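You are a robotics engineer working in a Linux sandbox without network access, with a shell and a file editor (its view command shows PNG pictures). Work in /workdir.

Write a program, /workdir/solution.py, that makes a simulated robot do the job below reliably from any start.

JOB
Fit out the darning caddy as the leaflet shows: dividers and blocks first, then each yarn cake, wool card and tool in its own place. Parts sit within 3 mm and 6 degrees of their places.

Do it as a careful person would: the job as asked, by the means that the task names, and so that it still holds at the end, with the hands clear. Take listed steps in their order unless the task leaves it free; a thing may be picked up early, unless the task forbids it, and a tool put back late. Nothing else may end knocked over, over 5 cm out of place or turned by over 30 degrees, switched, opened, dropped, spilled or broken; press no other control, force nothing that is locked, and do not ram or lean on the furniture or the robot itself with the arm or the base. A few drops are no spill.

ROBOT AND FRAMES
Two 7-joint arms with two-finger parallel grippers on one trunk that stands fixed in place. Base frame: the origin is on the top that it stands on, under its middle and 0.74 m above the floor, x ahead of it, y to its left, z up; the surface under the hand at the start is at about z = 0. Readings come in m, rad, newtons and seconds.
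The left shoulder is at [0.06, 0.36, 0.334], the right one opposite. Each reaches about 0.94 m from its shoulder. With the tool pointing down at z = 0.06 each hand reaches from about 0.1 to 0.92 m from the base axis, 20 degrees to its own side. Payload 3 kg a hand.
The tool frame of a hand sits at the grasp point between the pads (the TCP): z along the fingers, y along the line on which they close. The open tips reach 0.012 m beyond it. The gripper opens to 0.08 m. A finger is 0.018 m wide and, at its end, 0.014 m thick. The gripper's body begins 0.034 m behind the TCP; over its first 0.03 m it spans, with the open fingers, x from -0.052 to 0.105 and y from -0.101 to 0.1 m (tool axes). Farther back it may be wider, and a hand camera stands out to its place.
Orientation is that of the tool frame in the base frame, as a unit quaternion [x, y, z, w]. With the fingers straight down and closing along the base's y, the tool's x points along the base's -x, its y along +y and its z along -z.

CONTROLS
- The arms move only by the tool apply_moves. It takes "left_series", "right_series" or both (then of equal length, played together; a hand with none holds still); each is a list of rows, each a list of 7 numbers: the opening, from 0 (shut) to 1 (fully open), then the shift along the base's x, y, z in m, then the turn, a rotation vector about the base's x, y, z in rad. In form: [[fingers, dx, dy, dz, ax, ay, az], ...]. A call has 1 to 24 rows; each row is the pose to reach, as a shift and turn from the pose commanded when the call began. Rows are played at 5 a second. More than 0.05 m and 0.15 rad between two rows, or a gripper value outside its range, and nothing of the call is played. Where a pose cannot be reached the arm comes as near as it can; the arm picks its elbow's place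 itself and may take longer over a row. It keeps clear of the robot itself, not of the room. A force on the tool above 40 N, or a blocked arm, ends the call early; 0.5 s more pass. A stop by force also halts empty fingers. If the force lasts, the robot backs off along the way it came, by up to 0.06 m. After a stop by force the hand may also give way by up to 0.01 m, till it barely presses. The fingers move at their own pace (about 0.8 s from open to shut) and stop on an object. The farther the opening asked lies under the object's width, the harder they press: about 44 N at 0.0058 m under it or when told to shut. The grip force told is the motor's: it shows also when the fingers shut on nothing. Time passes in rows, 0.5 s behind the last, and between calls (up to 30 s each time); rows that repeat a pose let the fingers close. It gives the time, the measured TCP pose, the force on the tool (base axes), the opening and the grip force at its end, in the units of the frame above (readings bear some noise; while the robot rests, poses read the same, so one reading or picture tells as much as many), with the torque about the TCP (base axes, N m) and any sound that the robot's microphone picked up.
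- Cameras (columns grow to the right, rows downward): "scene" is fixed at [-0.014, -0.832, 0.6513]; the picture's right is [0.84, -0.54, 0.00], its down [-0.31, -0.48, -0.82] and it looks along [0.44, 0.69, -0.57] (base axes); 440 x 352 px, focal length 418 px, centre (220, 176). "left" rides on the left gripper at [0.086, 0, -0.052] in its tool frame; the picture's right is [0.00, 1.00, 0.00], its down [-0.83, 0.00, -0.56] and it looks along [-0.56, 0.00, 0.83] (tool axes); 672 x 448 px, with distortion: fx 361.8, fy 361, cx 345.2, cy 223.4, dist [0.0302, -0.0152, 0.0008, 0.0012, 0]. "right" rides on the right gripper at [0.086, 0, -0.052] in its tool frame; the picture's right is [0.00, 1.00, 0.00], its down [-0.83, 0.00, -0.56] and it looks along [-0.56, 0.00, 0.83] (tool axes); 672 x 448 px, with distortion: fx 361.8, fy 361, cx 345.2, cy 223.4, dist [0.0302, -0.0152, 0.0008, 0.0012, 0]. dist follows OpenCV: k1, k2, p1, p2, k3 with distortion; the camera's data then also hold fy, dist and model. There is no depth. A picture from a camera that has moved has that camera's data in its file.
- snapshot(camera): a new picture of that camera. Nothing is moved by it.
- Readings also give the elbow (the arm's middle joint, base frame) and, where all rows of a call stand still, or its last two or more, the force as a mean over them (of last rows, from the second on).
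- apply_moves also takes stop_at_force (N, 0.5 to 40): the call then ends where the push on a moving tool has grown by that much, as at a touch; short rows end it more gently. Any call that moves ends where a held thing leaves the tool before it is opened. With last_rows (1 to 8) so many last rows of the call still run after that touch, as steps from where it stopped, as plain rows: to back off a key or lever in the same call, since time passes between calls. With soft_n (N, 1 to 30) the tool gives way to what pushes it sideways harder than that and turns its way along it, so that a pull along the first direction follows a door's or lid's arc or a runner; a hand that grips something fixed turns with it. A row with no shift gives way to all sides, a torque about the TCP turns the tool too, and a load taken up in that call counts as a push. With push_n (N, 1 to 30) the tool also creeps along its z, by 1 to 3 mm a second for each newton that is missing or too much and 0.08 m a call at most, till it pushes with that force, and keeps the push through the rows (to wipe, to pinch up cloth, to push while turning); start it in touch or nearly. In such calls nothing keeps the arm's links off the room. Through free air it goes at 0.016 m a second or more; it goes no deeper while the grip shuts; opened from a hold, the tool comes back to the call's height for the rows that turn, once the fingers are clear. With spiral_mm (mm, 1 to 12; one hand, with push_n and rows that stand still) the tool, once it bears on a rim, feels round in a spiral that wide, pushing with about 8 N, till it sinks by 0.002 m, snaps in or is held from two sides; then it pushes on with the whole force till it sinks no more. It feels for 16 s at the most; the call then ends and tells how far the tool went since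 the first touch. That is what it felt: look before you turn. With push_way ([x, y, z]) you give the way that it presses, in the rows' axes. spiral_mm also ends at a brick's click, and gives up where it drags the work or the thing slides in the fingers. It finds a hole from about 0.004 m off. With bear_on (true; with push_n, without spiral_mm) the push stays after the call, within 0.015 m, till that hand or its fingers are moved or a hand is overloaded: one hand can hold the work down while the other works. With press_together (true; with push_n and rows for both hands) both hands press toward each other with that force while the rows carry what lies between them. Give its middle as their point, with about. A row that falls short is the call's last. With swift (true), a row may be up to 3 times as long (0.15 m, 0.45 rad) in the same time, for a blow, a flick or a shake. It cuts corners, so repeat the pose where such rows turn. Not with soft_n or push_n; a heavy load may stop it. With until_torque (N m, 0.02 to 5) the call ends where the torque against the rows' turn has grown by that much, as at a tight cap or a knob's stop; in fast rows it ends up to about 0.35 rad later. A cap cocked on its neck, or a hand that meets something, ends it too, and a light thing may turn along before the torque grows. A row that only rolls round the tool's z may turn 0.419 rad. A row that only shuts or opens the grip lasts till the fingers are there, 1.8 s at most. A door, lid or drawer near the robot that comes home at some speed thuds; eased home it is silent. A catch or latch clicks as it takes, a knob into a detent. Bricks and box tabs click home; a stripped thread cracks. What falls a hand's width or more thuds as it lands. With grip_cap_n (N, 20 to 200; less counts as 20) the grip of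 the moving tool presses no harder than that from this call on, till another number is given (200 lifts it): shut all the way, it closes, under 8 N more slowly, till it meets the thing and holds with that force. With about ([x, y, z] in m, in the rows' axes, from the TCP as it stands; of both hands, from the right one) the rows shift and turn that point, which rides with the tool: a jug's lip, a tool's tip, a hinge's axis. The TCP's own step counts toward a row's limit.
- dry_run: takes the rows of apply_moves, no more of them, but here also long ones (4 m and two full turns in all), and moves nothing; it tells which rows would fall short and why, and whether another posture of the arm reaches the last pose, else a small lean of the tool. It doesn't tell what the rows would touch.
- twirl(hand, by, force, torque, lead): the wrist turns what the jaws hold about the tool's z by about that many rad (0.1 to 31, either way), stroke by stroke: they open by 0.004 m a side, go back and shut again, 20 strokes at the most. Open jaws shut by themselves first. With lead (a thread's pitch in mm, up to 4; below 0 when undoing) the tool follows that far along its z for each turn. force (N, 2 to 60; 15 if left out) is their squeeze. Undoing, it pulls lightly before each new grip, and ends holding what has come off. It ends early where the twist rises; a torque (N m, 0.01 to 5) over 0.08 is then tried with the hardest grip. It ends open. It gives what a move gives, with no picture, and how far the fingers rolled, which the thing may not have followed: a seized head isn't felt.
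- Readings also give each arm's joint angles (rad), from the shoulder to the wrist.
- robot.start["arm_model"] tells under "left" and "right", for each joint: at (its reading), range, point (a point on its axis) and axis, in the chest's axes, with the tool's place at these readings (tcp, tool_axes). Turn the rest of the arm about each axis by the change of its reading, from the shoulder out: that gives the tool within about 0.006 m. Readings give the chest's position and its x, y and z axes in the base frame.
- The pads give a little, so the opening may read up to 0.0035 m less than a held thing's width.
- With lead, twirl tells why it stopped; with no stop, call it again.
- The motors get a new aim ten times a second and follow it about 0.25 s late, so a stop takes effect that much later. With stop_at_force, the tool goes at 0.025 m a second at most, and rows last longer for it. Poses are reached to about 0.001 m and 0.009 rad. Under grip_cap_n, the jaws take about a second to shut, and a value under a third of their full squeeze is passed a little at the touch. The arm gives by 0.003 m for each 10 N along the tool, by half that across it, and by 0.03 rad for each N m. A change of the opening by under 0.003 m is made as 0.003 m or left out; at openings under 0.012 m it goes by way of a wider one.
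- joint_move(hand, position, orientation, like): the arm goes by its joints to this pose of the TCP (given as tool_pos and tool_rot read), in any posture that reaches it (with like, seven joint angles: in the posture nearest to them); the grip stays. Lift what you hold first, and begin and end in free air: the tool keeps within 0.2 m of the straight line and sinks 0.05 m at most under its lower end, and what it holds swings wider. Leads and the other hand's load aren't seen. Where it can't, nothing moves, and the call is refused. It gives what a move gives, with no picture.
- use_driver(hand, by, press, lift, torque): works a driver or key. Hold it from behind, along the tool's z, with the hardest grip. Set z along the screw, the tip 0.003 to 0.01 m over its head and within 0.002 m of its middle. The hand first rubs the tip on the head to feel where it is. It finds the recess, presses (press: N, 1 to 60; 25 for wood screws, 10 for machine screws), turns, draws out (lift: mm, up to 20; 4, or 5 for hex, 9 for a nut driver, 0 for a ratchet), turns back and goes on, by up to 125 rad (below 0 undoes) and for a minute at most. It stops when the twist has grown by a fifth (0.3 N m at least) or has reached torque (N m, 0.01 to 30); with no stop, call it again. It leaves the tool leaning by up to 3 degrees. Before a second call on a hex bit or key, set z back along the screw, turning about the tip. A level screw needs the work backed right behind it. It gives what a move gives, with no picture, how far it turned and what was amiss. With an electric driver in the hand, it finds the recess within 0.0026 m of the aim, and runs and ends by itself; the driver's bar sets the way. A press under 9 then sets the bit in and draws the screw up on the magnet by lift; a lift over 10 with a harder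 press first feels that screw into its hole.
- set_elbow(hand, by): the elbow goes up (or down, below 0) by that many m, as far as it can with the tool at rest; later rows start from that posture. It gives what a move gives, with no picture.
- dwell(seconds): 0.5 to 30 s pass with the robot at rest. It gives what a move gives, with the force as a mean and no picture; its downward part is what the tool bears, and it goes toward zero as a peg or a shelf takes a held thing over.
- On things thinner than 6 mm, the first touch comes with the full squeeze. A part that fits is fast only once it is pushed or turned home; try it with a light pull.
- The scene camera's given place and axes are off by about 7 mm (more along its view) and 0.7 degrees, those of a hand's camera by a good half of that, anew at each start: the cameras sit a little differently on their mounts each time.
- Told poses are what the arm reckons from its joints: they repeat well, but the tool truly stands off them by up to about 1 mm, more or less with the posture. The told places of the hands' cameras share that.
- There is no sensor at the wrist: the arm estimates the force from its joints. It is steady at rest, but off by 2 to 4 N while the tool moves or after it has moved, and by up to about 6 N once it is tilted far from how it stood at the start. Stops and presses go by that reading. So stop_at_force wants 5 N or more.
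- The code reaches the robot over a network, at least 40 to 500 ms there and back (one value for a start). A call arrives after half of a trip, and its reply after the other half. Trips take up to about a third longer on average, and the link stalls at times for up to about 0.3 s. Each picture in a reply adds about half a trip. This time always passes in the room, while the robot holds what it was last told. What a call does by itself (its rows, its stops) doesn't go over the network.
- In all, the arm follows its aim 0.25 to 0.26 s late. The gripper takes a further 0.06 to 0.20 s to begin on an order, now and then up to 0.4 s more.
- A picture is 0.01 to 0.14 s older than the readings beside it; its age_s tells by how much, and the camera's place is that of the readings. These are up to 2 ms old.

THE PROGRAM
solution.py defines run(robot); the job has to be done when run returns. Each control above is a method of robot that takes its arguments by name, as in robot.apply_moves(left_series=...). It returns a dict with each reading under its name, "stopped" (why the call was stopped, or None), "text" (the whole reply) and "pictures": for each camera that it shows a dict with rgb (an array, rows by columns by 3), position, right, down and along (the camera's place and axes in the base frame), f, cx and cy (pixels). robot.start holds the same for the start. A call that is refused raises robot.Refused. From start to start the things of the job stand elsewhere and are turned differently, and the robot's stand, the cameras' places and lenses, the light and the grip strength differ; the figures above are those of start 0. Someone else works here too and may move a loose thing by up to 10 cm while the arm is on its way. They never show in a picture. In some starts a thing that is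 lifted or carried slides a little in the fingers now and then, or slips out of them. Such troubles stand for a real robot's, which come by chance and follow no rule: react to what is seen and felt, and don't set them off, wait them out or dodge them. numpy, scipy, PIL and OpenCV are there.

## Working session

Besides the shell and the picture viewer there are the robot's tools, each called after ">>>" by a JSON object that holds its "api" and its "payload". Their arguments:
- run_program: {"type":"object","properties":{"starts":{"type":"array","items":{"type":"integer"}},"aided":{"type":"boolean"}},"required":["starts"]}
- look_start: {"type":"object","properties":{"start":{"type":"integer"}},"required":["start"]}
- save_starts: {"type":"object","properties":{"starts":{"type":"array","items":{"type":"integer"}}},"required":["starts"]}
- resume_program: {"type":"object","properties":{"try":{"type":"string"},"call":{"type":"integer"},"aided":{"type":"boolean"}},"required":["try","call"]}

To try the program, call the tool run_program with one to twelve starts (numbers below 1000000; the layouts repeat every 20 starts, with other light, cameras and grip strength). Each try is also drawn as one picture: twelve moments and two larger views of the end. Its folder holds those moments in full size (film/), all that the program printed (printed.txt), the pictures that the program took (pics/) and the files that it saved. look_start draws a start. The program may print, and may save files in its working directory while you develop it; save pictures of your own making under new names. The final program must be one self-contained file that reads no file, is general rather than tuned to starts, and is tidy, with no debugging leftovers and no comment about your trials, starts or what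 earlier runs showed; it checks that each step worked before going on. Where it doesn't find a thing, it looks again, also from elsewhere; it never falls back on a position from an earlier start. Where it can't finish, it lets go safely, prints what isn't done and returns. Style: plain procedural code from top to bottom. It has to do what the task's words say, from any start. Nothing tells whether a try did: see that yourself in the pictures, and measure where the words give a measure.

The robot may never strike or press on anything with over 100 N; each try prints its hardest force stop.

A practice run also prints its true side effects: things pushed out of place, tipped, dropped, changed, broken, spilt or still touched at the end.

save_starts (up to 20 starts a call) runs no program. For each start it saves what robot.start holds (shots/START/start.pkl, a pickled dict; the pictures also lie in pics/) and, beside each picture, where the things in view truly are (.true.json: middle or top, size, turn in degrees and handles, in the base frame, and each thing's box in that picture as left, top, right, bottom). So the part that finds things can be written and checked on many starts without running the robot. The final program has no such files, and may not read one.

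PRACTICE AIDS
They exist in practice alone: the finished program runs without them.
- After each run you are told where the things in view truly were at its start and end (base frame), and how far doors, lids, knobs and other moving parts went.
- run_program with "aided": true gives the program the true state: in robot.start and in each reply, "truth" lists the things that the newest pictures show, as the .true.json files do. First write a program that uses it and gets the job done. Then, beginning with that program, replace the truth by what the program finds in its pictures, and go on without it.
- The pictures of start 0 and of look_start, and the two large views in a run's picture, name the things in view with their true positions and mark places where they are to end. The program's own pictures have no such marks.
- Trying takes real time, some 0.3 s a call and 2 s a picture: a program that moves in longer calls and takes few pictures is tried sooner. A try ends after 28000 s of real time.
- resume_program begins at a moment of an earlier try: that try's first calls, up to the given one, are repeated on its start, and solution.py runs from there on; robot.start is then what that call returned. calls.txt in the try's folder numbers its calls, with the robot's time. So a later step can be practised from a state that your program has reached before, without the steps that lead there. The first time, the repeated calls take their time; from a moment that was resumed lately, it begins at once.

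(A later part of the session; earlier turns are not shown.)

```bash
cd /workdir; cat src/p1_shapes.py src/p2_vision.py
```

```text
"""Fit out the darning caddy as its leaflet shows.

The parts are found by fitting their shapes to the pictures of the two hand cameras. One hand
carries a part while the other watches it from the side, and each part is checked in its place
before the next is fetched. Lengths are in mm, angles in degrees, poses are 4 x 4 matrices.
"""
import itertools

import cv2
import numpy as np
from scipy import ndimage, spatial
from scipy.spatial.transform import Rotation


# ---------------------------------------------------------------- poses

def pose(shift=(0, 0, 0), turn=(0, 0, 0)):
    """The pose with this shift and this rotation vector."""
    result = np.eye(4)
    result[:3, :3] = cv2.Rodrigues(np.radians(np.array(turn, float)))[0]
    result[:3, 3] = shift
    return result


def spun(angle):
    return pose(turn=(0, 0, angle))


def raised(frame, height):
    return pose((0, 0, height)) @ frame


def turned(frame, turn, pivot):
    """The pose after a turn about a point, both given in the base frame."""
    return pose(pivot, turn) @ pose(-np.asarray(pivot)) @ frame


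def inverse(frame):
    return np.linalg.inv(frame)


def carry(frame, points):
    return np.asarray(points, float) @ frame[:3, :3].T + frame[:3, 3]


def turn_of(frame):
    return Rotation.from_matrix(frame[:3, :3]).as_rotvec(degrees=True)


def length(vector):
    return np.linalg.norm(vector, axis=-1)


def unit(vector):
    return vector / np.maximum(length(vector), 1e-9)[..., None]


def angle_between(first, second):
    return np.degrees(np.arccos(np.clip(unit(first) @ unit(second), -1, 1)))


def bearing(vector):
    return np.degrees(np.arctan2(vector[1], vector[0]))


def heading(angle):
    return np.array([np.cos(np.radians(angle)), np.sin(np.radians(angle)), 0.0])


def wrapped(angle):
    return (angle + 180) % 360 - 180


def spaced(low, high, step):
    """Evenly spread values that keep half a step away from both ends."""
    count = max(1, int(round((high - low) / step)))
    return low + (np.arange(count) + 0.5) * (high - low) / count


def lattice(*axes):
    return np.stack(np.meshgrid(*axes, indexing="ij"), -1).reshape(-1, len(axes)).astype(float)


# ---------------------------------------------------------------- shapes
# A shape holds samples of its edges and of its skin, and the solids that hide what is behind
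# them. An edge sample is a row of: point, direction, the normals of its two faces, the widths
# of these faces, and whether it shows only as an outline.

UP = np.array([0.0, 0.0, 1.0])


def box(x, y, z):
    """The low and high corner of a box; a single number stands for the span from -it to it."""
    return np.array([(-span, span) if np.isscalar(span) else span for span in (x, y, z)], float).T


def within(points, boxes):
    result = np.zeros(len(points), bool)
    for low, high in boxes:
        inside = np.flatnonzero((points[:, 2] > low[2]) & (points[:, 2] < high[2]))
        for axis in (1, 0):
            inside = inside[(points[inside, axis] > low[axis]) & (points[inside, axis] < high[axis])]
        result[inside] = True
    return result


def edge_rows(points, along, normal1, normal2, width1, width2, outline_only):
    rows = np.empty((len(points), 15))
    rows[:, 0:3], rows[:, 3:6], rows[:, 6:9], rows[:, 9:12] = points, along, normal1, normal2
    rows[:, 12], rows[:, 13], rows[:, 14] = width1, width2, outline_only
    return rows


def box_skin(boxes, step):
    """Points and normals on the faces of boxes."""
    rows = []
    for corners, axis, side in itertools.product(boxes, range(3), (0, 1)):
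        points = lattice(*[[corners[side, i]] if i == axis else spaced(*corners[:, i], step)
                           for i in range(3)])
        normals = np.tile(np.eye(3)[axis] * (2 * side - 1), (len(points), 1))
        rows.append(np.hstack([points, normals]))
    return np.vstack(rows)


def sawn_shape(boxes, cuts=(), holes=(), step=3.0):
    """A shape made of boxes, less the cuts, with round holes (x, y, z, radius) in its top."""
    def solid(points):
        return within(points, boxes) & ~within(points, cuts)

    edges = []
    for corners, axis in itertools.product([*boxes, *cuts], range(3)):
        points = lattice(*[spaced(*corners[:, i], step) + 0.01 if i == axis else corners[:, i]
                           for i in range(3)])
        along, first, second = np.roll(np.eye(3), -axis, axis=0)
        quarters = [(a * first, b * second) for a in (-1, 1) for b in (-1, 1)]
        filled = [solid(points + 0.1 * (a + b)) for a, b in quarters]
        for (a, b), full in zip(quarters, filled):
            found = points[full & (np.sum(filled, axis=0) == 1)]
            widths = [np.cumprod([solid(found + 0.1 * inward + (reach - 0.5) * across)
                                  & ~solid(found - 0.1 * inward + (reach - 0.5) * across)
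                                  for reach in range(1, 25)], axis=0).sum(axis=0)
                      for inward, across in ((a, b), (b, a))]
            edges.append(edge_rows(found, along, -a, -b, *widths, False))
    skin = box_skin(boxes, step)
    skin = skin[~solid(skin[:, :3] + 0.1 * skin[:, 3:]) & solid(skin[:, :3] - 0.1 * skin[:, 3:])]
    for x, y, z, radius in holes:
        outward = np.array([heading(angle) for angle in spaced(0, 360, 115 / radius)])
        edges.append(edge_rows((x, y, z) + radius * outward, np.cross(UP, outward), UP, -outward,
                               6, 20, False))
        skin = skin[length(skin[:, :3] - (x, y, z)) > radius]
    solids = [(corners.mean(axis=0), np.ptp(corners, axis=0) / 2, False) for corners in boxes]
    return finished_shape(np.vstack(edges), skin, solids)


def tub_shape(x, y, height, corner):
    """An open tub with round corners, of which only the straight parts of the rim make clear edges."""
    shape = sawn_shape([box(x, y, (0, height))], step=8)
    edges = shape["edges"]
    straight_parts = np.any(np.abs(edges[:, :2]) < (x - corner, y - corner), axis=1)
    return {**shape, "edges": edges[straight_parts & (edges[:, 2] > height - 1)]}


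def lathe_shape(profile, cylinders, step=3.0):
    """A round shape from its profile (radius, z), listed from the foot's middle to the top's."""
    profile = np.array(profile, float)
    runs = np.diff(profile, axis=0)
    slopes = unit(runs)

    def swept(angles, radial, axial):
        return np.array([radial * heading(angle) + axial * UP for angle in angles])

    edges, skin = [], []
    facets = np.arange(0, 360, 7.5)
    for start, run, (dr, dz) in zip(profile, runs, slopes):
        for share in spaced(0, 1, step / length(run)):
            radius, z = start + share * run
            ring = spaced(0, 360, np.degrees(step / max(radius, 2)))
            skin.append(np.hstack([swept(ring, radius, z), swept(ring, dz, -dr)]))
            if abs(dz) > 0.01:
                edges.append(edge_rows(swept(facets, radius, z), swept(facets, dr, dz),
                                       swept(facets - 3.75, dz, -dr), swept(facets + 3.75, dz, -dr),
                                       20, 20, True))
    for (radius, z), (dr1, dz1), (dr2, dz2) in zip(profile[1:], slopes, slopes[1:]):
        if dr1 * dz2 - dz1 * dr2 > 0.15:
            ring = spaced(0, 360, np.degrees(min(step, radius / 4) / radius))
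            edges.append(edge_rows(swept(ring, radius, z), swept(ring + 90, 1, 0),
                                   swept(ring, dz1, -dr1), swept(ring, dz2, -dr2), 20, 20, True))
    solids = [(UP * (low + high) / 2, np.array([radius, radius, (high - low) / 2]), True)
              for radius, low, high in cylinders]
    return finished_shape(np.vstack(edges), np.vstack(skin), solids)


def finished_shape(edges, skin, solids):
    cloud = np.vstack([skin[:, :3], edges[edges[:, 14] == 0, :3]])
    ends = np.array([middle + sign * half for middle, half, _ in solids for sign in (-1, 1)])
    middle = (ends.min(axis=0) + ends.max(axis=0)) / 2
    return {"edges": edges, "skin": skin, "solids": solids, "cloud": cloud, "middle": middle,
            "half": np.ptp(ends, axis=0) / 2}


# ---------------------------------------------------------------- the kit
# Each shape has its origin in the middle of its foot. The caddy's x points from its label to
# its back; dividers and cards have their faces across y.

BOARD_TOP = 9.0
CADDY_FLOOR, CADDY_RIM, BLOCK_TOP = 8.0, 38.0, 44.0
HOLE_DEPTH, SLOT_DEPTH = 26.0, 20.0
HOLES = {"gold": (14, 13), "red": (14, -13), "purple": (-14, 13), "white": (-14, -13)}
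SLOTS = {"green": 19, "pink": 0, "blue": -19}

SHAPES = {
    "board": sawn_shape([box(178.5, 447.5, (0, BOARD_TOP))], step=8),
    "leaflet": sawn_shape([box((0, 323), 210, (-3, 0))], step=8),
    "basket": tub_shape(138, 128.5, 70, 30),
    "caddy": sawn_shape(
        [box(72, 98, (0, CADDY_FLOOR))]
        + [box(x, 98, (CADDY_FLOOR, CADDY_RIM)) for x in ((-72, -62), (62, 72))]
        + [box(62, y, (CADDY_FLOOR, CADDY_RIM)) for y in ((-98, -88), (88, 98))],
        [box(2.6, y, (CADDY_FLOOR, CADDY_RIM)) for y in ((-92, -88), (88, 92))]
        + [box(x, (y - 2.6, y + 2.6), (CADDY_FLOOR, CADDY_RIM))
           for x in ((-66, -62), (62, 66)) for y in (-30, 30)]),
    "rack": sawn_shape([box(52, 55, (0, 16))], [box((x - 2.6, x + 2.6), 55, (4, 16)) for x in (-38, 0, 38)]),
    "card stand": sawn_shape([box(26, 95, (0, 26))]),
    "tool stand": sawn_shape([box(26, 90, (0, 26))]),
    "long divider": sawn_shape([box(91.5, 2, (0, 30)), box(20, 2, (30, 52))],
                               [box((x - 2.6, x + 2.6), 2, (15, 30)) for x in (-30, 30)], step=2.5),
    "short divider": sawn_shape([box(65.5, 2, (0, 30)), box(12.5, 2, (30, 50))],
                                [box(2.6, 2, (0, 15))], step=2.5),
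    "slotted block": sawn_shape([box(29, 27, (0, BLOCK_TOP))],
                                [box((x - 2.25, x + 2.25), 22.8, (BLOCK_TOP - SLOT_DEPTH, BLOCK_TOP))
                                 for x in SLOTS.values()], step=2.5),
    "drilled block": sawn_shape([box(29, 27, (0, BLOCK_TOP))],
                                holes=[(x, y, BLOCK_TOP, 8.55 if colour == "gold" else 6.5)
                                       for colour, (x, y) in HOLES.items()], step=2.5),
    "cake": lathe_shape([(0, 0), (22.5, 0), (24.5, 4), (24.5, 44), (22.5, 48), (0, 48)],
                        [(24.5, 0, 48)]),
    "mushroom": lathe_shape([(0, 0), (10, 0.3), (18, 2.3), (23, 5), (25, 8), (24.5, 10.5), (21.5, 13), (12, 17),
                             (8.2, 23), (7.5, 35), (7.9, 48), (9.6, 68), (9.4, 75), (7, 81.5), (3.5, 84), (0, 84)],
                            [(20, 0, 4), (25, 4, 13), (8.5, 13, 84)]),
    "card": sawn_shape([box(22, 1.5, (0, 62)), box(20, 3.3, (24, 48))], step=2),
    "tool": lathe_shape([(0, 0), (4.2, 0), (6, 3.5), (6, 56), (5, 62), (3, 66), (0, 66)],
                        [(6, 0, 64), (1.5, 64, 90)], step=2),
    "needle case": lathe_shape([(0, 0), (6.1, 0), (7.9, 3.5), (7.9, 48), (8.2, 50), (8.2, 70),
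                                (6.5, 73), (0, 73)], [(8, 0, 73)], step=2),
}
SHAPES["tool"]["cloud"] = np.vstack([SHAPES["tool"]["cloud"], lattice([-1.5, 1.5], [-1.5, 1.5], range(66, 91, 3))])

# The leaflet's steps: name, kind, colour, what takes the part, and its pose in that.
STEPS = [
    ("long divider", "long divider", "wood", "caddy", pose((0, 0, CADDY_FLOOR), (0, 0, 90))),
    ("left short divider", "short divider", "wood", "caddy", pose((0, 30, CADDY_FLOOR))),
    ("right short divider", "short divider", "wood", "caddy", pose((0, -30, CADDY_FLOOR))),
    ("slotted block", "slotted block", "wood", "caddy", pose((-32, 60, CADDY_FLOOR))),
    ("drilled block", "drilled block", "wood", "caddy", pose((-32, -60, CADDY_FLOOR))),
    *[(f"{colour} cake", "cake", colour, "caddy", pose((32, y, CADDY_FLOOR)))
      for colour, y in (("teal", 0), ("red", -60), ("yellow", 60))],
    ("mushroom", "mushroom", "orange", "caddy", pose((-32, 0, CADDY_FLOOR))),
    *[(f"{colour} card", "card", colour, "slotted block", pose((x, 0, BLOCK_TOP - SLOT_DEPTH), (0, 0, 90)))
      for colour, x in SLOTS.items()],
    *[(name, kind, colour, "drilled block", pose((*HOLES[colour], BLOCK_TOP - HOLE_DEPTH)))
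      for name, kind, colour in (("latch hook", "tool", "white"), ("crochet hook", "tool", "purple"),
                                 ("loom pick", "tool", "red"), ("needle case", "needle case", "gold"))],
]
FIXTURES = [("board", "board", "dark"), ("leaflet", "leaflet", "white"), ("basket", "basket", "canvas"),
            ("caddy", "caddy", "wood"), ("rack", "rack", "wood"), ("card stand", "card stand", "wood"),
            ("tool stand", "tool stand", "wood")]
STANDS = ("rack", "card stand", "tool stand")
ROUND = ("cake", "mushroom", "tool", "needle case")
FLAT = ("long divider", "short divider", "card")
IN_STANDS = (*FLAT, "tool", "needle case")
KIND = {entry[0]: entry[1] for entry in FIXTURES + STEPS}
COLOUR = {entry[0]: entry[2] for entry in FIXTURES + STEPS}
SEAT = {step[0]: step[3:] for step in STEPS}

WORLD = {}      # name -> pose of each thing that has been found
HANDS = {}      # "left" and "right" -> what is known of that hand
PLACED = []     # the parts that have been seen in their places
MISSES = []     # the plans that did not work out


def shape_of(name):
    return SHAPES[KIND[name]]


def middle_of(name):
    return carry(WORLD[name], shape_of(name)["middle"])


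def homes_of(name):
    """The stands in which a part may wait."""
    return [home for home in STANDS
            if KIND[name] in IN_STANDS and home in WORLD and (home == "rack") == ("divider" in name)]


def holder_of(name):
    return next((side for side, hand in HANDS.items() if hand["holds"] == name), None)


def hand_boxes(opening):
    """Fingers, body, camera and wrist in the tool frame."""
    boxes = [box(19, 101, (-60, -34)), box(32, 101, (-105, -60)), box((-53, -19), 16, (-88, -42)),
             box((62, 106), 18, (-76, -34)), box((19, 80), 8, (-102, -60)), box(58, 58, (-270, -105))]
    for side in (-1, 1):
        for x, y, z in ((9, (0, 14), (-6, 12)), (10, (7, 19), (-14, -6)), (11, (11, 25), (-34, -14))):
            boxes.append(box(x, sorted(side * (opening / 2 + np.array(y))), z))
    return boxes


# ---------------------------------------------------------------- pictures

# For each colour: its hue and how far that may stray, the span of its saturation, and its least chroma.
HUES = {"wood": (31, 14, 0.18, 2, 0.05), "canvas": (43, 7, 0.15, 2, 0.05), "orange": (28, 7, 0.7, 2, 0.28),
        "yellow": (46, 6, 0.52, 2, 0.13), "gold": (39, 6, 0.66, 2, 0.2), "red": (1, 14, 0.54, 2, 0.09),
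        "pink": (338, 33, 0.2, 0.64, 0.07), "purple": (283, 28, 0.35, 2, 0.07), "blue": (217, 15, 0.38, 2, 0.09),
        "teal": (179, 18, 0.42, 2, 0.05), "green": (108, 42, 0.33, 2, 0.07), "shaded pink": (345, 15, 0.3, 2, 0.04)}
RANDOM = np.random.default_rng(0)


def told_camera(picture):
    frame = pose(1000 * np.array(picture["position"]))
    axes = np.column_stack([picture["right"], picture["down"], picture["along"]])
< truncated lines 322-564 >
... += best[0]


def fit(views, plays, exact=("left", "right"), reaches=(4, 3, 2, 2), calibrate=False):
    """Fit the poses of things, each within its play, and the small errors of the views together.

    The views of the sides named as exact stay as they are. Calibrating also fits the cameras' mounts.
    """
    views_play = (0.4, 0.4, 0.4, 0.07, 0.07, 0.07) if calibrate else (1, 1, 1, 0.15, 0.15, 0.15)
    sigmas = {**plays, **{index: views_play for index, view in enumerate(views) if view["side"] not in exact},
              **{view["side"]: (4, 4, 4, 0.5, 0.5, 0.5) for view in views if calibrate}}
    columns = {key: slice(6 * index, 6 * index + 6) for index, key in enumerate(sigmas)}
    stiffness = 6 / np.concatenate(list(sigmas.values())) ** 2
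    frames = {name: frame_of(name) for name in plays}
    names = dict.fromkeys(rider for name in plays for rider in with_riders(name))
    total = np.zeros(len(stiffness))
    for key in columns.keys() - plays.keys():
        error = HANDS[key]["fix"] if key in HANDS else views[key]["error"]
        total[columns[key]] = *error[:3, 3], *turn_of(error)
    riders = {name: with_riders(name) for name in plays}
    for reach in reaches:
        rows, offsets, trusts = [np.zeros((0, len(total)))], [[]], [[]]
        for (index, view), name in itertools.product(enumerate(views), names):
            seen = seen_edges(view, name)
            if seen:
                row = np.zeros((len(seen["points"]), len(total)))
                for key in columns.keys() & {index, view["side"]}:
                    row[:, columns[key]] = -leverage(seen, camera_of(view))
                for key in plays:
                    if name in riders[key]:
                        row[:, columns[key]] = leverage(seen, frames[key])
                offset, trust = edge_offsets(view, name, seen, reach)
                rows, offsets, trusts = rows + [row], offsets + [offset], trusts + [trust]
        rows, offsets, trusts = np.vstack(rows), np.concatenate(offsets), np.concatenate(trusts)
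        change = np.zeros(len(total))
        for tolerance in np.geomspace(reach / 2, max(0.45, reach / 7), 6):
            weighted = rows.T * (trusts / (1 + ((offsets - rows @ change) / tolerance) ** 2))
            change = np.linalg.solve(weighted @ rows + np.diag(stiffness), weighted @ offsets - stiffness * total)
        total += change
        for key, span in columns.items():
            step = pose(*change[span].reshape(2, 3))
            if key in plays:
                nudge(key, frames[key], change[span])
            elif key in HANDS:
                HANDS[key]["fix"] = HANDS[key]["fix"] @ step
            else:
                views[key]["error"] = views[key]["error"] @ step


def blame_view(view, name, known):
    """Put down to the view how a thing seems to have moved, and go back to what was known of the world."""
    camera = camera_of(view)
    view["error"] = view["error"] @ inverse(camera) @ known[name] @ inverse(WORLD[name]) @ camera
    WORLD.update(known)


def seen_skin(view, name):
    """The pixels at which a view should show the surface of a thing."""
    skin = shape_of(name)["skin"]
    skin = skin[::1 + len(skin) // 500]
    eye, points = camera_of(view)[:3, 3], carry(WORLD[name], skin[:, :3])
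    pixels, depth = project(view, points)
    facing = np.sum(unit(eye - points) * (skin[:, 3:] @ WORLD[name][:3, :3].T), axis=1) > 0.3
    keep = np.flatnonzero(facing & framed(view, pixels) & (depth > 40))
    return pixels[keep[in_sight(eye, points[keep], name, view["hands"])]]


def balance_colours(views, side):
    """Take out a camera's colour cast, going by the paper of the leaflet."""
    views = [view for view in views if view["side"] == side]
    colours = np.vstack([np.zeros((0, 3))] + [sample(view["rgb"], pixels[None])[0] for view in views
                                              for pixels in [seen_skin(view, "leaflet")] if len(pixels)])
    colours = colours[(colours.max(axis=1) < 250) & (colours.min(axis=1) > 0.65 * colours.max(axis=1) + 10)]
    if len(colours) > 15:
        HANDS[side]["gains"] = 1 / np.median(colours / colours.mean(axis=1, keepdims=True), axis=0)
    for view in views:
        view["colours"].clear()


def support(views, name):
    """How well the views bear out a thing in its pose, from 0 to 1."""
    edges, skin = [np.zeros(8)], [np.zeros(2)]
    for view in views:
        seen, pixels = seen_edges(view, name), seen_skin(view, name)
        if seen and len(pixels):
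            evidence = edge_evidence(*edge_profiles(view, name, seen, 3)[1:])[:, 4:9].max(axis=1)
            edges.append(evidence if COLOUR[name] == "wood" else evidence[seen["outline"]])
            skin.append(sample(colour_map(view, COLOUR[name]), pixels[None])[0])
    return np.concatenate(edges).mean() * min(1, 1.3 * np.concatenate(skin).mean())


# ---------------------------------------------------------------- searching

CELL = 3.0      # mm for each pixel of the maps that are searched
SURE = 0.25     # the support from which a thing counts as seen


def edge_field(view):
    """Edge strength with twice the edge's direction in the base frame as its phase, and where it counts."""
    if "field" not in view:
        slope = cv2.Sobel(view["rgb"], -1, 1, 0, scale=0.125) + 1j * cv2.Sobel(view["rgb"], -1, 0, 1, scale=0.125)
        field = np.sum(slope ** 2, axis=2)
        camera = camera_of(view)
        field = np.conj(field) * np.exp(2j * np.radians(bearing(camera[:3, 0]))) / (np.abs(field) + 60)
        free = np.ones(field.shape, np.float32)
        for frame, half, _ in view["hands"]:
            pixels, depth = project(view, carry(frame, half * lattice(*[(-1, 1)] * 3)))
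            if depth.min() > 10:
                cv2.fillConvexPoly(free, cv2.convexHull(pixels.astype(np.int32)), 0)
        field = cv2.GaussianBlur(np.dstack([field.real, field.imag]).astype(np.float32), (0, 0), 2)
        view["field"] = np.dstack([field * free[..., None], free])
    return view["field"]


def level_map(views, colour, corner, size, height):
    """Edges and colour that the views show, on average, in a level plane."""
    total = np.zeros((*size, 4), np.float32)
    plane = np.array([[0, CELL, corner[0]], [CELL, 0, corner[1]], [0, 0, height], [0, 0, 1]])
    for view in views:
        field = edge_field(view)
        image = np.dstack([field, colour_map(view, colour) * field[..., 2]])
        total += cv2.warpPerspective(image, view["lens"] @ inverse(camera_of(view))[:3] @ plane,
                                     tuple(size[::-1]), flags=cv2.INTER_LINEAR | cv2.WARP_INVERSE_MAP)
    total /= np.maximum(total[..., 2:3], 1)
    return [np.ascontiguousarray(total[..., index]) for index in (0, 1, 3)]


def likely_poses(views, name, rests, middle, span, count):
    """The poses near a point in which a thing, resting in one of the given ways, matches best."""
    shape = shape_of(name)
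    rim = int(length(shape["half"]) / CELL) + 4
    inner = (2 * np.asarray(span) / CELL).astype(int) + 1
    corner, levels = np.asarray(middle)[:2] - span, {}

    def window(point):
        level = round(point[2] / 4)
        if level not in levels:
            levels[level] = level_map(views, COLOUR[name], corner - rim * CELL, inner + 2 * rim, 4 * level)
        x, y = np.rint(point[:2] / CELL).astype(int) + rim
        return [image[x:x + inner[0], y:y + inner[1]] for image in levels[level]]

    best, chosen = np.full(inner, -1.0), np.zeros(inner, int)
    for index, rest in enumerate(rests):
        edges, skin = shape["edges"], shape["skin"]
        rises = edges[:, 6:12].reshape(-1, 2, 3) @ rest[2, :3]
        edges = edges[(rises.max(axis=1) > 0.05) & ((rises.min(axis=1) < 0.05) | (edges[:, 14] == 0))
                      & (carry(rest, edges[:, :3])[:, 2] < 130)]
        skin = skin[(skin[:, 3:] @ rest[2, :3] > -0.1) & (carry(rest, skin[:, :3])[:, 2] < 130)]
        edges, skin = (rows[RANDOM.permutation(len(rows))[:most]] for rows, most in ((edges, 140), (skin, 50)))
        lines, fill = np.zeros(inner, np.float32), np.zeros(inner, np.float32)
        for point, along in zip(carry(rest, edges[:, :3]), edges[:, 3:6] @ rest[:3, :3].T):
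            real, imaginary, _ = window(point)
            lines -= np.float32(along[0] ** 2 - along[1] ** 2) * real + np.float32(2 * along[0] * along[1]) * imaginary
        for point in carry(rest, skin[:, :3]):
            fill += window(point)[2]
        merit = (lines / len(edges) + 0.03) * fill / len(skin)
        if COLOUR[name] != "wood":
            radius = length(carry(rest, shape["cloud"])[:, :2]).max() + 2 * CELL
            ring = [window(carry(rest, shape["middle"]) + radius * heading(angle))[2] for angle in range(0, 360, 30)]
            merit += 0.3 * (fill / len(skin) - np.mean(ring, axis=0))
        chosen[merit > best] = index
        best = np.maximum(best, merit)
    peaks = np.argwhere((best == ndimage.maximum_filter(best, 7)) & (best > max(0.02, 0.3 * best.max())))
    peaks = peaks[np.argsort(-best[tuple(peaks.T)])]
    poses = (pose((*(corner + CELL * peak), 0)) @ rests[chosen[tuple(peak)]] for peak in peaks)
    return list(itertools.islice((frame for frame in poses if plausible(name, frame)), count))


def plausible(name, frame):
    """The core of a thing lies in no other thing, but for its foot in a slot or hole. A tool cannot stand free."""
    shape, props = shape_of(name), []
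    if homes_of(name) and frame[2, 2] > 0.9:
        props = [prop for prop in (*homes_of(name), SEAT[name][0]) if prop in WORLD and prop != "caddy"]
        solids = [solid for prop in props for solid in solids_of(prop)]
        if KIND[name] in ROUND and distances(frame[None, :3, 3], solids)[0] > 3:
            return False
        asides = [carry(inverse(WORLD[home]), frame[:3, 3]) for home in homes_of(name) if home != "rack"]
        if any(5 < abs(x) < 30 and abs(y) < 96 and z < 20 for x, y, z in asides):
            return False
    core = np.maximum(shape["half"] - 6, 0)
    points = carry(frame, np.clip(shape["cloud"][::5], shape["middle"] - core, shape["middle"] + core))
    rooms = [solids_of(other) if name in SEAT else [hull_of(other)]
             for other in WORLD if other not in (name, "board", *props)]
    return name == "board" or not any(np.mean(distances(points, solids) < 0) > 0.2 for solids in rooms)


def distances(points, solids):
    """From each point to the nearest of the solids; below 0 inside."""
    result = np.full(points.shape[:-1], 1e3)
    for frame, half, is_round in solids:
        local = np.abs((points - frame[:3, 3]) @ frame[:3, :3])
        if is_round:
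            local[..., 0], local[..., 1] = length(local[..., :2]), 0
        beyond = local - half
        result = np.minimum(result, length(np.maximum(beyond, 0)) + np.minimum(beyond.max(axis=-1), 0))
    return result


def resting(name, tilts, floors, yaws=None):
    """The poses over the origin in which a thing lies on a floor, tipped by one of the tilts."""
    shape, rests = shape_of(name), []
    for tilt, floor in itertools.product(tilts, floors):
        tipped = pose(turn=tilt) @ pose(-shape["middle"])
        tipped = raised(tipped, floor - carry(tipped, shape["cloud"])[:, 2].min())
        step = np.clip(300 / length(carry(tipped, shape["cloud"])[:, :2]).max(), 3, 15)
        if KIND[name] in ROUND and not any(tilt):
            turns = [0]
        else:
            turns = np.arange(0, 360, step) if any(tilt) else np.arange(-90, 90, step)
        rests += [spun(yaw) @ tipped for yaw in (turns if yaws is None else yaws)]
    return rests


def edge_keys(view, names):
    """The edge samples that a view should show of things, each as its pixel and its direction."""
    keys = [np.zeros((0, 4))]
    for seen in filter(None, (seen_edges(view, name) for name in names)):
        x, y = seen["along"].T
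        keys.append(np.column_stack([seen["pixels"], 6 * (x * x - y * y), 12 * x * y]))
    return np.vstack(keys)


def novelty(views, name, claims):
    """1 for a thing with edges of its own, 0 for one that borrows those which other things have claimed."""
    own = [claim.query(edge_keys(view, [name]))[0] > 3.5 for view, claim in zip(views, claims)]
    return ramp(np.mean(np.concatenate([[True], *own])), 0.4, 0.75)


def refine(views, name, play):
    rough_fit(views, name, play)
    fit(views, {name: play})
    return support(views, name)


def polish(views, name, play):
    """Refine a pose again and again while its support grows; gives that support."""
    score, gain = support(views, name) * plausible(name, WORLD[name]), 1
    while gain > 0.015:
        known = dict(WORLD)
        gain = refine(views, name, play) * plausible(name, WORLD[name]) - score
        if gain < 0:
            WORLD.update(known)
        score += max(gain, 0)
    return score


def best_of(views, name, frames, play, claims):
    """Refine each of the poses, polish the few best, and keep the very best; gives its support."""
    for method, count in ((refine, 3), (polish, 1)):
        results = []
        for frame in frames:
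            WORLD[name] = frame
            score = method(views, name, play) * plausible(name, WORLD[name]) * novelty(views, name, claims)
            results.append((score, WORLD[name]))
        results.sort(key=lambda result: -result[0])
        frames = [frame for score, frame in results[:count] if score >= 0.7 * results[0][0]]
    score, WORLD[name] = results[0]
    return score


def locate(views, name, families, middle, span, play, least):
    """Search round a point for a thing that rests in one of the families of poses.

    Gives its support; if that is under the least asked for, it gives 0 and the world model stays as it was.
    """
    before = {rider: WORLD.pop(rider) for rider in with_riders(name) if rider in WORLD}
    placed, PLACED[:] = PLACED[:], [part for part in PLACED if part not in before]
    count = 3 if name in SEAT else 8
    frames = [frame for rests in families for frame in likely_poses(views, name, rests, middle, span, count)]
    frames += [before[name]] if name in before and name in SEAT else []
    rivals = [other for other in WORLD if COLOUR[other] == COLOUR[name] and other not in homes_of(name)]
    claims = [spatial.KDTree(edge_keys(view, rivals)) for view in views]
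    score = best_of(views, name, frames, play, claims) if frames else 0
    if score and KIND[name] in ("drilled block", "cake"):
        turns = [turned(WORLD[name], yaw * UP, middle_of(name)) for yaw in (0, 90, 180, 270)]
        score = best_of(views, name, turns, np.multiply(play, 0.6), claims)
    found, PLACED[:] = WORLD.pop(name, None), placed
    WORLD.update(before)
    if score < least:
        return 0
    if name == "caddy" and name in before and found[:3, 0] @ before[name][:3, 0] < 0:
        found = found @ spun(180)
    WORLD.update({rider: found @ inverse(before[name]) @ frame for rider, frame in before.items()})
    WORLD[name] = found
    return score
```

```bash
cd /workdir; sed -n 1,262p src/p2_vision.py
```

```text
# ---------------------------------------------------------------- pictures

# For each colour: its hue and how far that may stray, the span of its saturation, and its least chroma.
HUES = {"wood": (31, 14, 0.18, 2, 0.05), "canvas": (43, 7, 0.15, 2, 0.05), "orange": (28, 7, 0.7, 2, 0.28),
        "yellow": (46, 6, 0.52, 2, 0.13), "gold": (39, 6, 0.66, 2, 0.2), "red": (1, 14, 0.54, 2, 0.09),
        "pink": (338, 33, 0.2, 0.64, 0.07), "purple": (283, 28, 0.35, 2, 0.07), "blue": (217, 15, 0.38, 2, 0.09),
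        "teal": (179, 18, 0.42, 2, 0.05), "green": (108, 42, 0.33, 2, 0.07), "shaded pink": (345, 15, 0.3, 2, 0.04)}
RANDOM = np.random.default_rng(0)


def told_camera(picture):
    frame = pose(1000 * np.array(picture["position"]))
    axes = np.column_stack([picture["right"], picture["down"], picture["along"]])
    frame[:3, :3] = Rotation.from_matrix(axes).as_matrix()
    return frame


def make_view(side, picture):
    """A picture freed of its distortion, with its camera and the hands that may be in its way."""
    lens = np.array([[picture["f"], 0, picture["cx"]], [0, picture["fy"], picture["cy"]], [0, 0, 1]])
    rgb = picture["rgb"].astype(np.float32)
    maps = cv2.initUndistortRectifyMap(lens, np.array(picture["dist"]), None, lens, rgb.shape[1::-1],
                                       cv2.CV_32FC1)
    rgb = cv2.remap(rgb, *maps, cv2.INTER_CUBIC, borderMode=cv2.BORDER_REPLICATE)
    told = told_camera(picture)
    own = hand_solids(told @ inverse(HANDS[side]["mount"]), HANDS[side]["opening"], 1.5, "fingers")
    others = [solid for other, hand in HANDS.items() if other != side
              for solid in hand_solids(hand["tool"], hand["opening"], 1.5)]
    return {"side": side, "rgb": cv2.GaussianBlur(np.clip(rgb, 0, 255), (0, 0), 0.7), "lens": lens,
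            "told": told, "error": np.eye(4), "hands": own + others, "colours": {}}


def camera_of(view):
    return view["told"] @ HANDS[view["side"]]["fix"] @ view["error"]


def project(view, points):
    """Pixels and depths of points."""
    local = carry(inverse(camera_of(view)), points) @ view["lens"].T
    depth = np.maximum(local[..., 2], 1)
    return local[..., :2] / depth[..., None], depth


def framed(view, pixels, margin=5):
    return np.all((pixels > margin) & (pixels < np.array(view["rgb"].shape[1::-1]) - margin), axis=-1)


def sample(image, pixels, method=cv2.INTER_LINEAR):
    return cv2.remap(image, pixels.astype(np.float32), None, method, borderMode=cv2.BORDER_REPLICATE)


def ramp(values, low, high):
    return np.clip((values - low) / (high - low), 0, 1)


def colour_map(view, colour):
    """How well each pixel agrees with a colour, from 0 to 1."""
    if colour not in view["colours"]:
        balanced = cv2.GaussianBlur(view["rgb"], (0, 0), 0.6) * HANDS[view["side"]]["gains"] / 255
        hue, saturation, value = cv2.split(cv2.cvtColor(balanced.astype(np.float32), cv2.COLOR_RGB2HSV))
        if colour == "dark":
            result = ramp(saturation * value, 0.12, 0.07) * ramp(value, 0.6, 0.45)
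        elif colour == "white":
            result = (ramp(saturation + 0.35 * value, 0.64, 0.5)
                      * (0.6 * ramp(value, 0.12, 0.24) + 0.4 * ramp(value, 0.3, 0.55)))
        else:
            middle, stray, least, most, chroma = HUES[colour]
            result = (ramp(np.abs(wrapped(hue - middle)), 1.3 * stray, 0.7 * stray)
                      * ramp(saturation, least - 0.06, least + 0.06) * ramp(saturation, most + 0.06, most - 0.06)
                      * ramp(saturation * value, 0.7 * chroma, 1.2 * chroma))
        if f"shaded {colour}" in HUES:
            result = np.maximum(result, colour_map(view, f"shaded {colour}"))
        view["colours"][colour] = np.rint(255 * result).astype(np.uint8)
    return view["colours"][colour] / np.float32(255)


# ---------------------------------------------------------------- what hides what

def solids_of(name, frame=None):
    frame = WORLD[name] if frame is None else frame
    return [(frame @ pose(middle), half, is_round) for middle, half, is_round in shape_of(name)["solids"]]


def hull_of(name):
    """The box round a thing, as a solid."""
    return WORLD[name] @ pose(shape_of(name)["middle"]), shape_of(name)["half"], False


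def hand_solids(tool, opening, margin=0.0, part="all"):
    boxes = hand_boxes(opening)[-6 if part == "fingers" else 0:]
    return [(tool @ pose(corners.mean(axis=0)), np.ptp(corners, axis=0) / 2 + margin, False)
            for corners in boxes]


def crossings(eye, points, solid):
    """How far along the way from the eye to each point the solid begins and ends, from 0 to 1."""
    frame, half, is_round = solid
    start = (eye - frame[:3, 3]) @ frame[:3, :3]
    run = (points - eye) @ frame[:3, :3] + 1e-9
    first, second = (-half - start) / run, (half - start) / run
    near, far = np.minimum(first, second).max(axis=1), np.maximum(first, second).min(axis=1)
    if is_round:
        square = np.sum(run[:, :2] ** 2, axis=1)
        closest = -(run[:, :2] @ start[:2]) / square
        chord = np.sqrt(np.maximum(closest ** 2 - (start[:2] @ start[:2] - half[0] ** 2) / square, 0))
        near, far = np.maximum(near, closest - chord), np.minimum(far, closest + chord)
    return np.maximum(near, 0), far


def in_sight(eye, points, name, hands):
    """Which points of a thing neither its own parts, nor other things, nor the hands hide."""
    clear = np.ones(len(points), bool)
    if len(points) == 0:
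        return clear
    distance = length(points - eye)
    axis = unit(points.mean(axis=0) - eye)
    cone = np.arccos(np.clip(unit(points - eye) @ axis, -1, 1).min())
    solids = [(solid, other == name) for other in WORLD for solid in solids_of(other)]
    for solid, own in solids + [(solid, False) for solid in hands]:
        toward, size = solid[0][:3, 3] - eye, length(solid[1])
        if np.radians(angle_between(toward, axis)) - np.arcsin(min(1, size / length(toward))) < cone:
            near, far = crossings(eye, points, solid)
            blocked = (np.minimum(far, 1) - near) * distance > (0.2 if own else 1.0)
            clear &= ~(blocked & ((far < 1 - 0.5 / distance) | (not own)))
    return clear


# ---------------------------------------------------------------- fitting shapes to edges

def seen_edges(view, name):
    """The edge samples of a thing that a view should show, or None."""
    frame, edges = WORLD[name], shape_of(name)["edges"]
    eye = camera_of(view)[:3, 3]
    sight = carry(inverse(frame), eye) - edges[:, :3]
    facing = np.einsum("nij,nj->ni", edges[:, 6:12].reshape(-1, 2, 3), unit(sight))
    widths = np.where(facing > 0, edges[:, 12:14] * facing * view["lens"][0, 0] / length(sight)[:, None], 99)
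    widths = widths.min(axis=1)
    outline = (facing[:, 0] > 0) != (facing[:, 1] > 0)
    crease = (facing > 0).all(axis=1) & (edges[:, 14] == 0) & (widths > 2.5)
    points = carry(frame, edges[:, :3])
    pixels, depth = project(view, points)
    steep = np.abs(np.sum(unit(sight) * edges[:, 3:6], axis=1)) < 0.97
    keep = np.flatnonzero((outline | crease) & steep & framed(view, pixels) & (depth > 40))
    keep = keep[in_sight(eye, points[keep], name, view["hands"])]
    if len(keep) < 4:
        return None
    edges, points, pixels, depth = edges[keep], points[keep], pixels[keep], depth[keep]
    along = unit(project(view, points + 0.1 * edges[:, 3:6] @ frame[:3, :3].T)[0] - pixels)
    across = along[:, ::-1] * (-1, 1)
    lens = view["lens"] @ camera_of(view)[:3, :3].T
    pull = (across @ lens[:2] - np.sum(across * pixels, axis=1)[:, None] * lens[2]) / depth[:, None]
    outward = (edges[:, 6:9] + edges[:, 9:12]) @ frame[:3, :3].T
    sign = np.where(np.sum(pull * outward, axis=1) < 0, -1, 1)[:, None]
    blurred = outline[keep] & (edges[:, 14] == 0) & (widths[keep] > 0.6) & (widths[keep] < 2.5)
    return {"points": points, "pixels": pixels, "along": along, "across": sign * across, "pull": sign * pull,
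            "outline": outline[keep], "weight": np.where(blurred, 0.3, 1.0)}


def edge_profiles(view, name, seen, reach):
    """Offsets across the edges in pixels, the contrast there, and how well the colours fit an edge."""
    offsets = np.arange(-reach - 2, reach + 2.25, 0.5)
    line = seen["pixels"][:, None] + offsets[:, None] * seen["across"][:, None]
    rgb = np.mean([sample(view["rgb"], line + shift * seen["along"][:, None], cv2.INTER_CUBIC)
                   for shift in (-1.2, 0, 1.2)], axis=0)
    contrast = length(rgb[:, 5:-3] - rgb[:, 3:-5])
    agrees = sample(colour_map(view, COLOUR[name]), line)
    inside, outside = agrees[:, :-8], agrees[:, 8:]
    if COLOUR[name] == "wood":
        fits = 0.3 + 0.7 * np.where(seen["outline"][:, None], inside, np.maximum(inside, outside))
    else:
        fits = np.where(seen["outline"][:, None], 0.15 + 0.85 * ramp(inside - outside, 0, 0.6),
                        0.5 * np.minimum(inside, outside))
    return offsets[4:-4], contrast, fits


def edge_evidence(contrast, fits):
    """High only on the crests of the contrast."""
    crest = contrast / (ndimage.maximum_filter1d(contrast, 7, axis=1) + 0.5)
    return fits * crest ** 2 * contrast ** 2 / (contrast ** 2 + 25)


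def edge_offsets(view, name, seen, reach):
    """Where the picture shows each edge, and how far that can be trusted."""
    offsets, contrast, fits = edge_profiles(view, name, seen, reach)
    before, at, after = contrast[:, :-2], contrast[:, 1:-1], contrast[:, 2:]
    merit = ((at >= before) & (at > after)) * np.sqrt(at) * fits[:, 1:-1]
    best = np.arange(len(at)), np.argmax(merit * np.exp(-1.4 * (offsets[1:-1] / reach) ** 2), axis=1)
    shift = 0.25 * (before - after)[best] / np.minimum((before - 2 * at + after)[best], -1e-6)
    trust = (merit[best] > 0) * ramp(at[best], 2.5, 14) * fits[:, 1:-1][best] * seen["weight"]
    return offsets[1:-1][best[1]] + np.clip(shift, -0.3, 0.3), trust


def leverage(seen, frame):
    """How many pixels each edge moves for each mm and degree that it moves in a frame."""
    moment = np.cross(seen["points"] - frame[:3, 3], seen["pull"]) * np.pi / 180
    return np.hstack([seen["pull"] @ frame[:3, :3], moment @ frame[:3, :3]])


def carrier_of(part):
    """The caddy, block or stand in which a part sits, if any."""
    if part in PLACED:
        return SEAT[part][0]
    if part in WORLD and not holder_of(part) and WORLD[part][2, 2] > 0.97:
        return next((home for home in homes_of(part) if distances(WORLD[part][None, :3, 3], solids_of(home)) < 0), None)
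    return None


def with_riders(name):
    """A thing and all that sits in it."""
    carries = name not in SEAT or "block" in name
    return [name] + [rider for part in SEAT if carries and carrier_of(part) == name for rider in with_riders(part)]


def frame_of(name):
    """The frame in which a thing's play is given: the tool's if it is held, else level at its middle."""
    if holder_of(name):
        return HANDS[holder_of(name)]["tool"]
    return pose(middle_of(name)) @ spun(bearing(WORLD[name][:3, 0]))


def nudge(name, frame, change):
    motion = frame @ pose(change[:3], change[3:]) @ inverse(frame)
    for rider in with_riders(name):
        WORLD[rider] = motion @ WORLD[rider]


def rough_fit(views, name, play):
    """Breed poses within the play from those that match best, and keep the very best."""
    frame, total, play = frame_of(name), np.zeros(6), np.array(play, float)
    for share in (1, 0.3):
        tables = []
        for view, rider in itertools.product(views, with_riders(name)):
            seen = seen_edges(view, rider)
            if seen:
                seen = {key: value[::1 + len(value) // 200] for key, value in seen.items()}
                levers = leverage(seen, frame)
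                spread = np.sqrt(np.mean(np.sum((levers * play * share) ** 2, axis=1)))
                reach = int(np.clip(3.5 * spread, 4, 70))
                evidence = edge_evidence(*edge_profiles(view, rider, seen, reach)[1:]) * seen["weight"][:, None]
                evidence = ndimage.gaussian_filter1d(evidence, max(1, spread / 3), axis=1)
                evidence[:, [0, -1]] = 0
                tables.append((levers, reach, evidence))
        if not tables:
            return
        best = np.zeros((1, 6))
        for _ in range(9):
            jumps = RANDOM.normal(size=(250, 6)) * (RANDOM.random((250, 6)) < 0.45)
            jumps *= play * share * RANDOM.choice((0.15, 0.4, 1, 1.5), (250, 1))
            trials = np.vstack([best, RANDOM.choice(best, 250) + jumps])
            merit = sum(evidence[np.arange(len(evidence)),
                                 np.clip(2 * (trials @ levers.T + reach) + 0.5, 0, 4 * reach).astype(int)].sum(axis=1)
                        for levers, reach, evidence in tables)
            merit = merit * np.exp(-0.02 * np.sum(((total + trials) / play) ** 2, axis=1))
            best = trials[np.argsort(-merit)[:15]]
        nudge(name, frame, best[0])
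        total += best[0]


def fit(views, plays, exact=("left", "right"), reaches=(4, 3, 2, 2), calibrate=False):
    """Fit the poses of things, each within its play, and the small errors of the views together.
```

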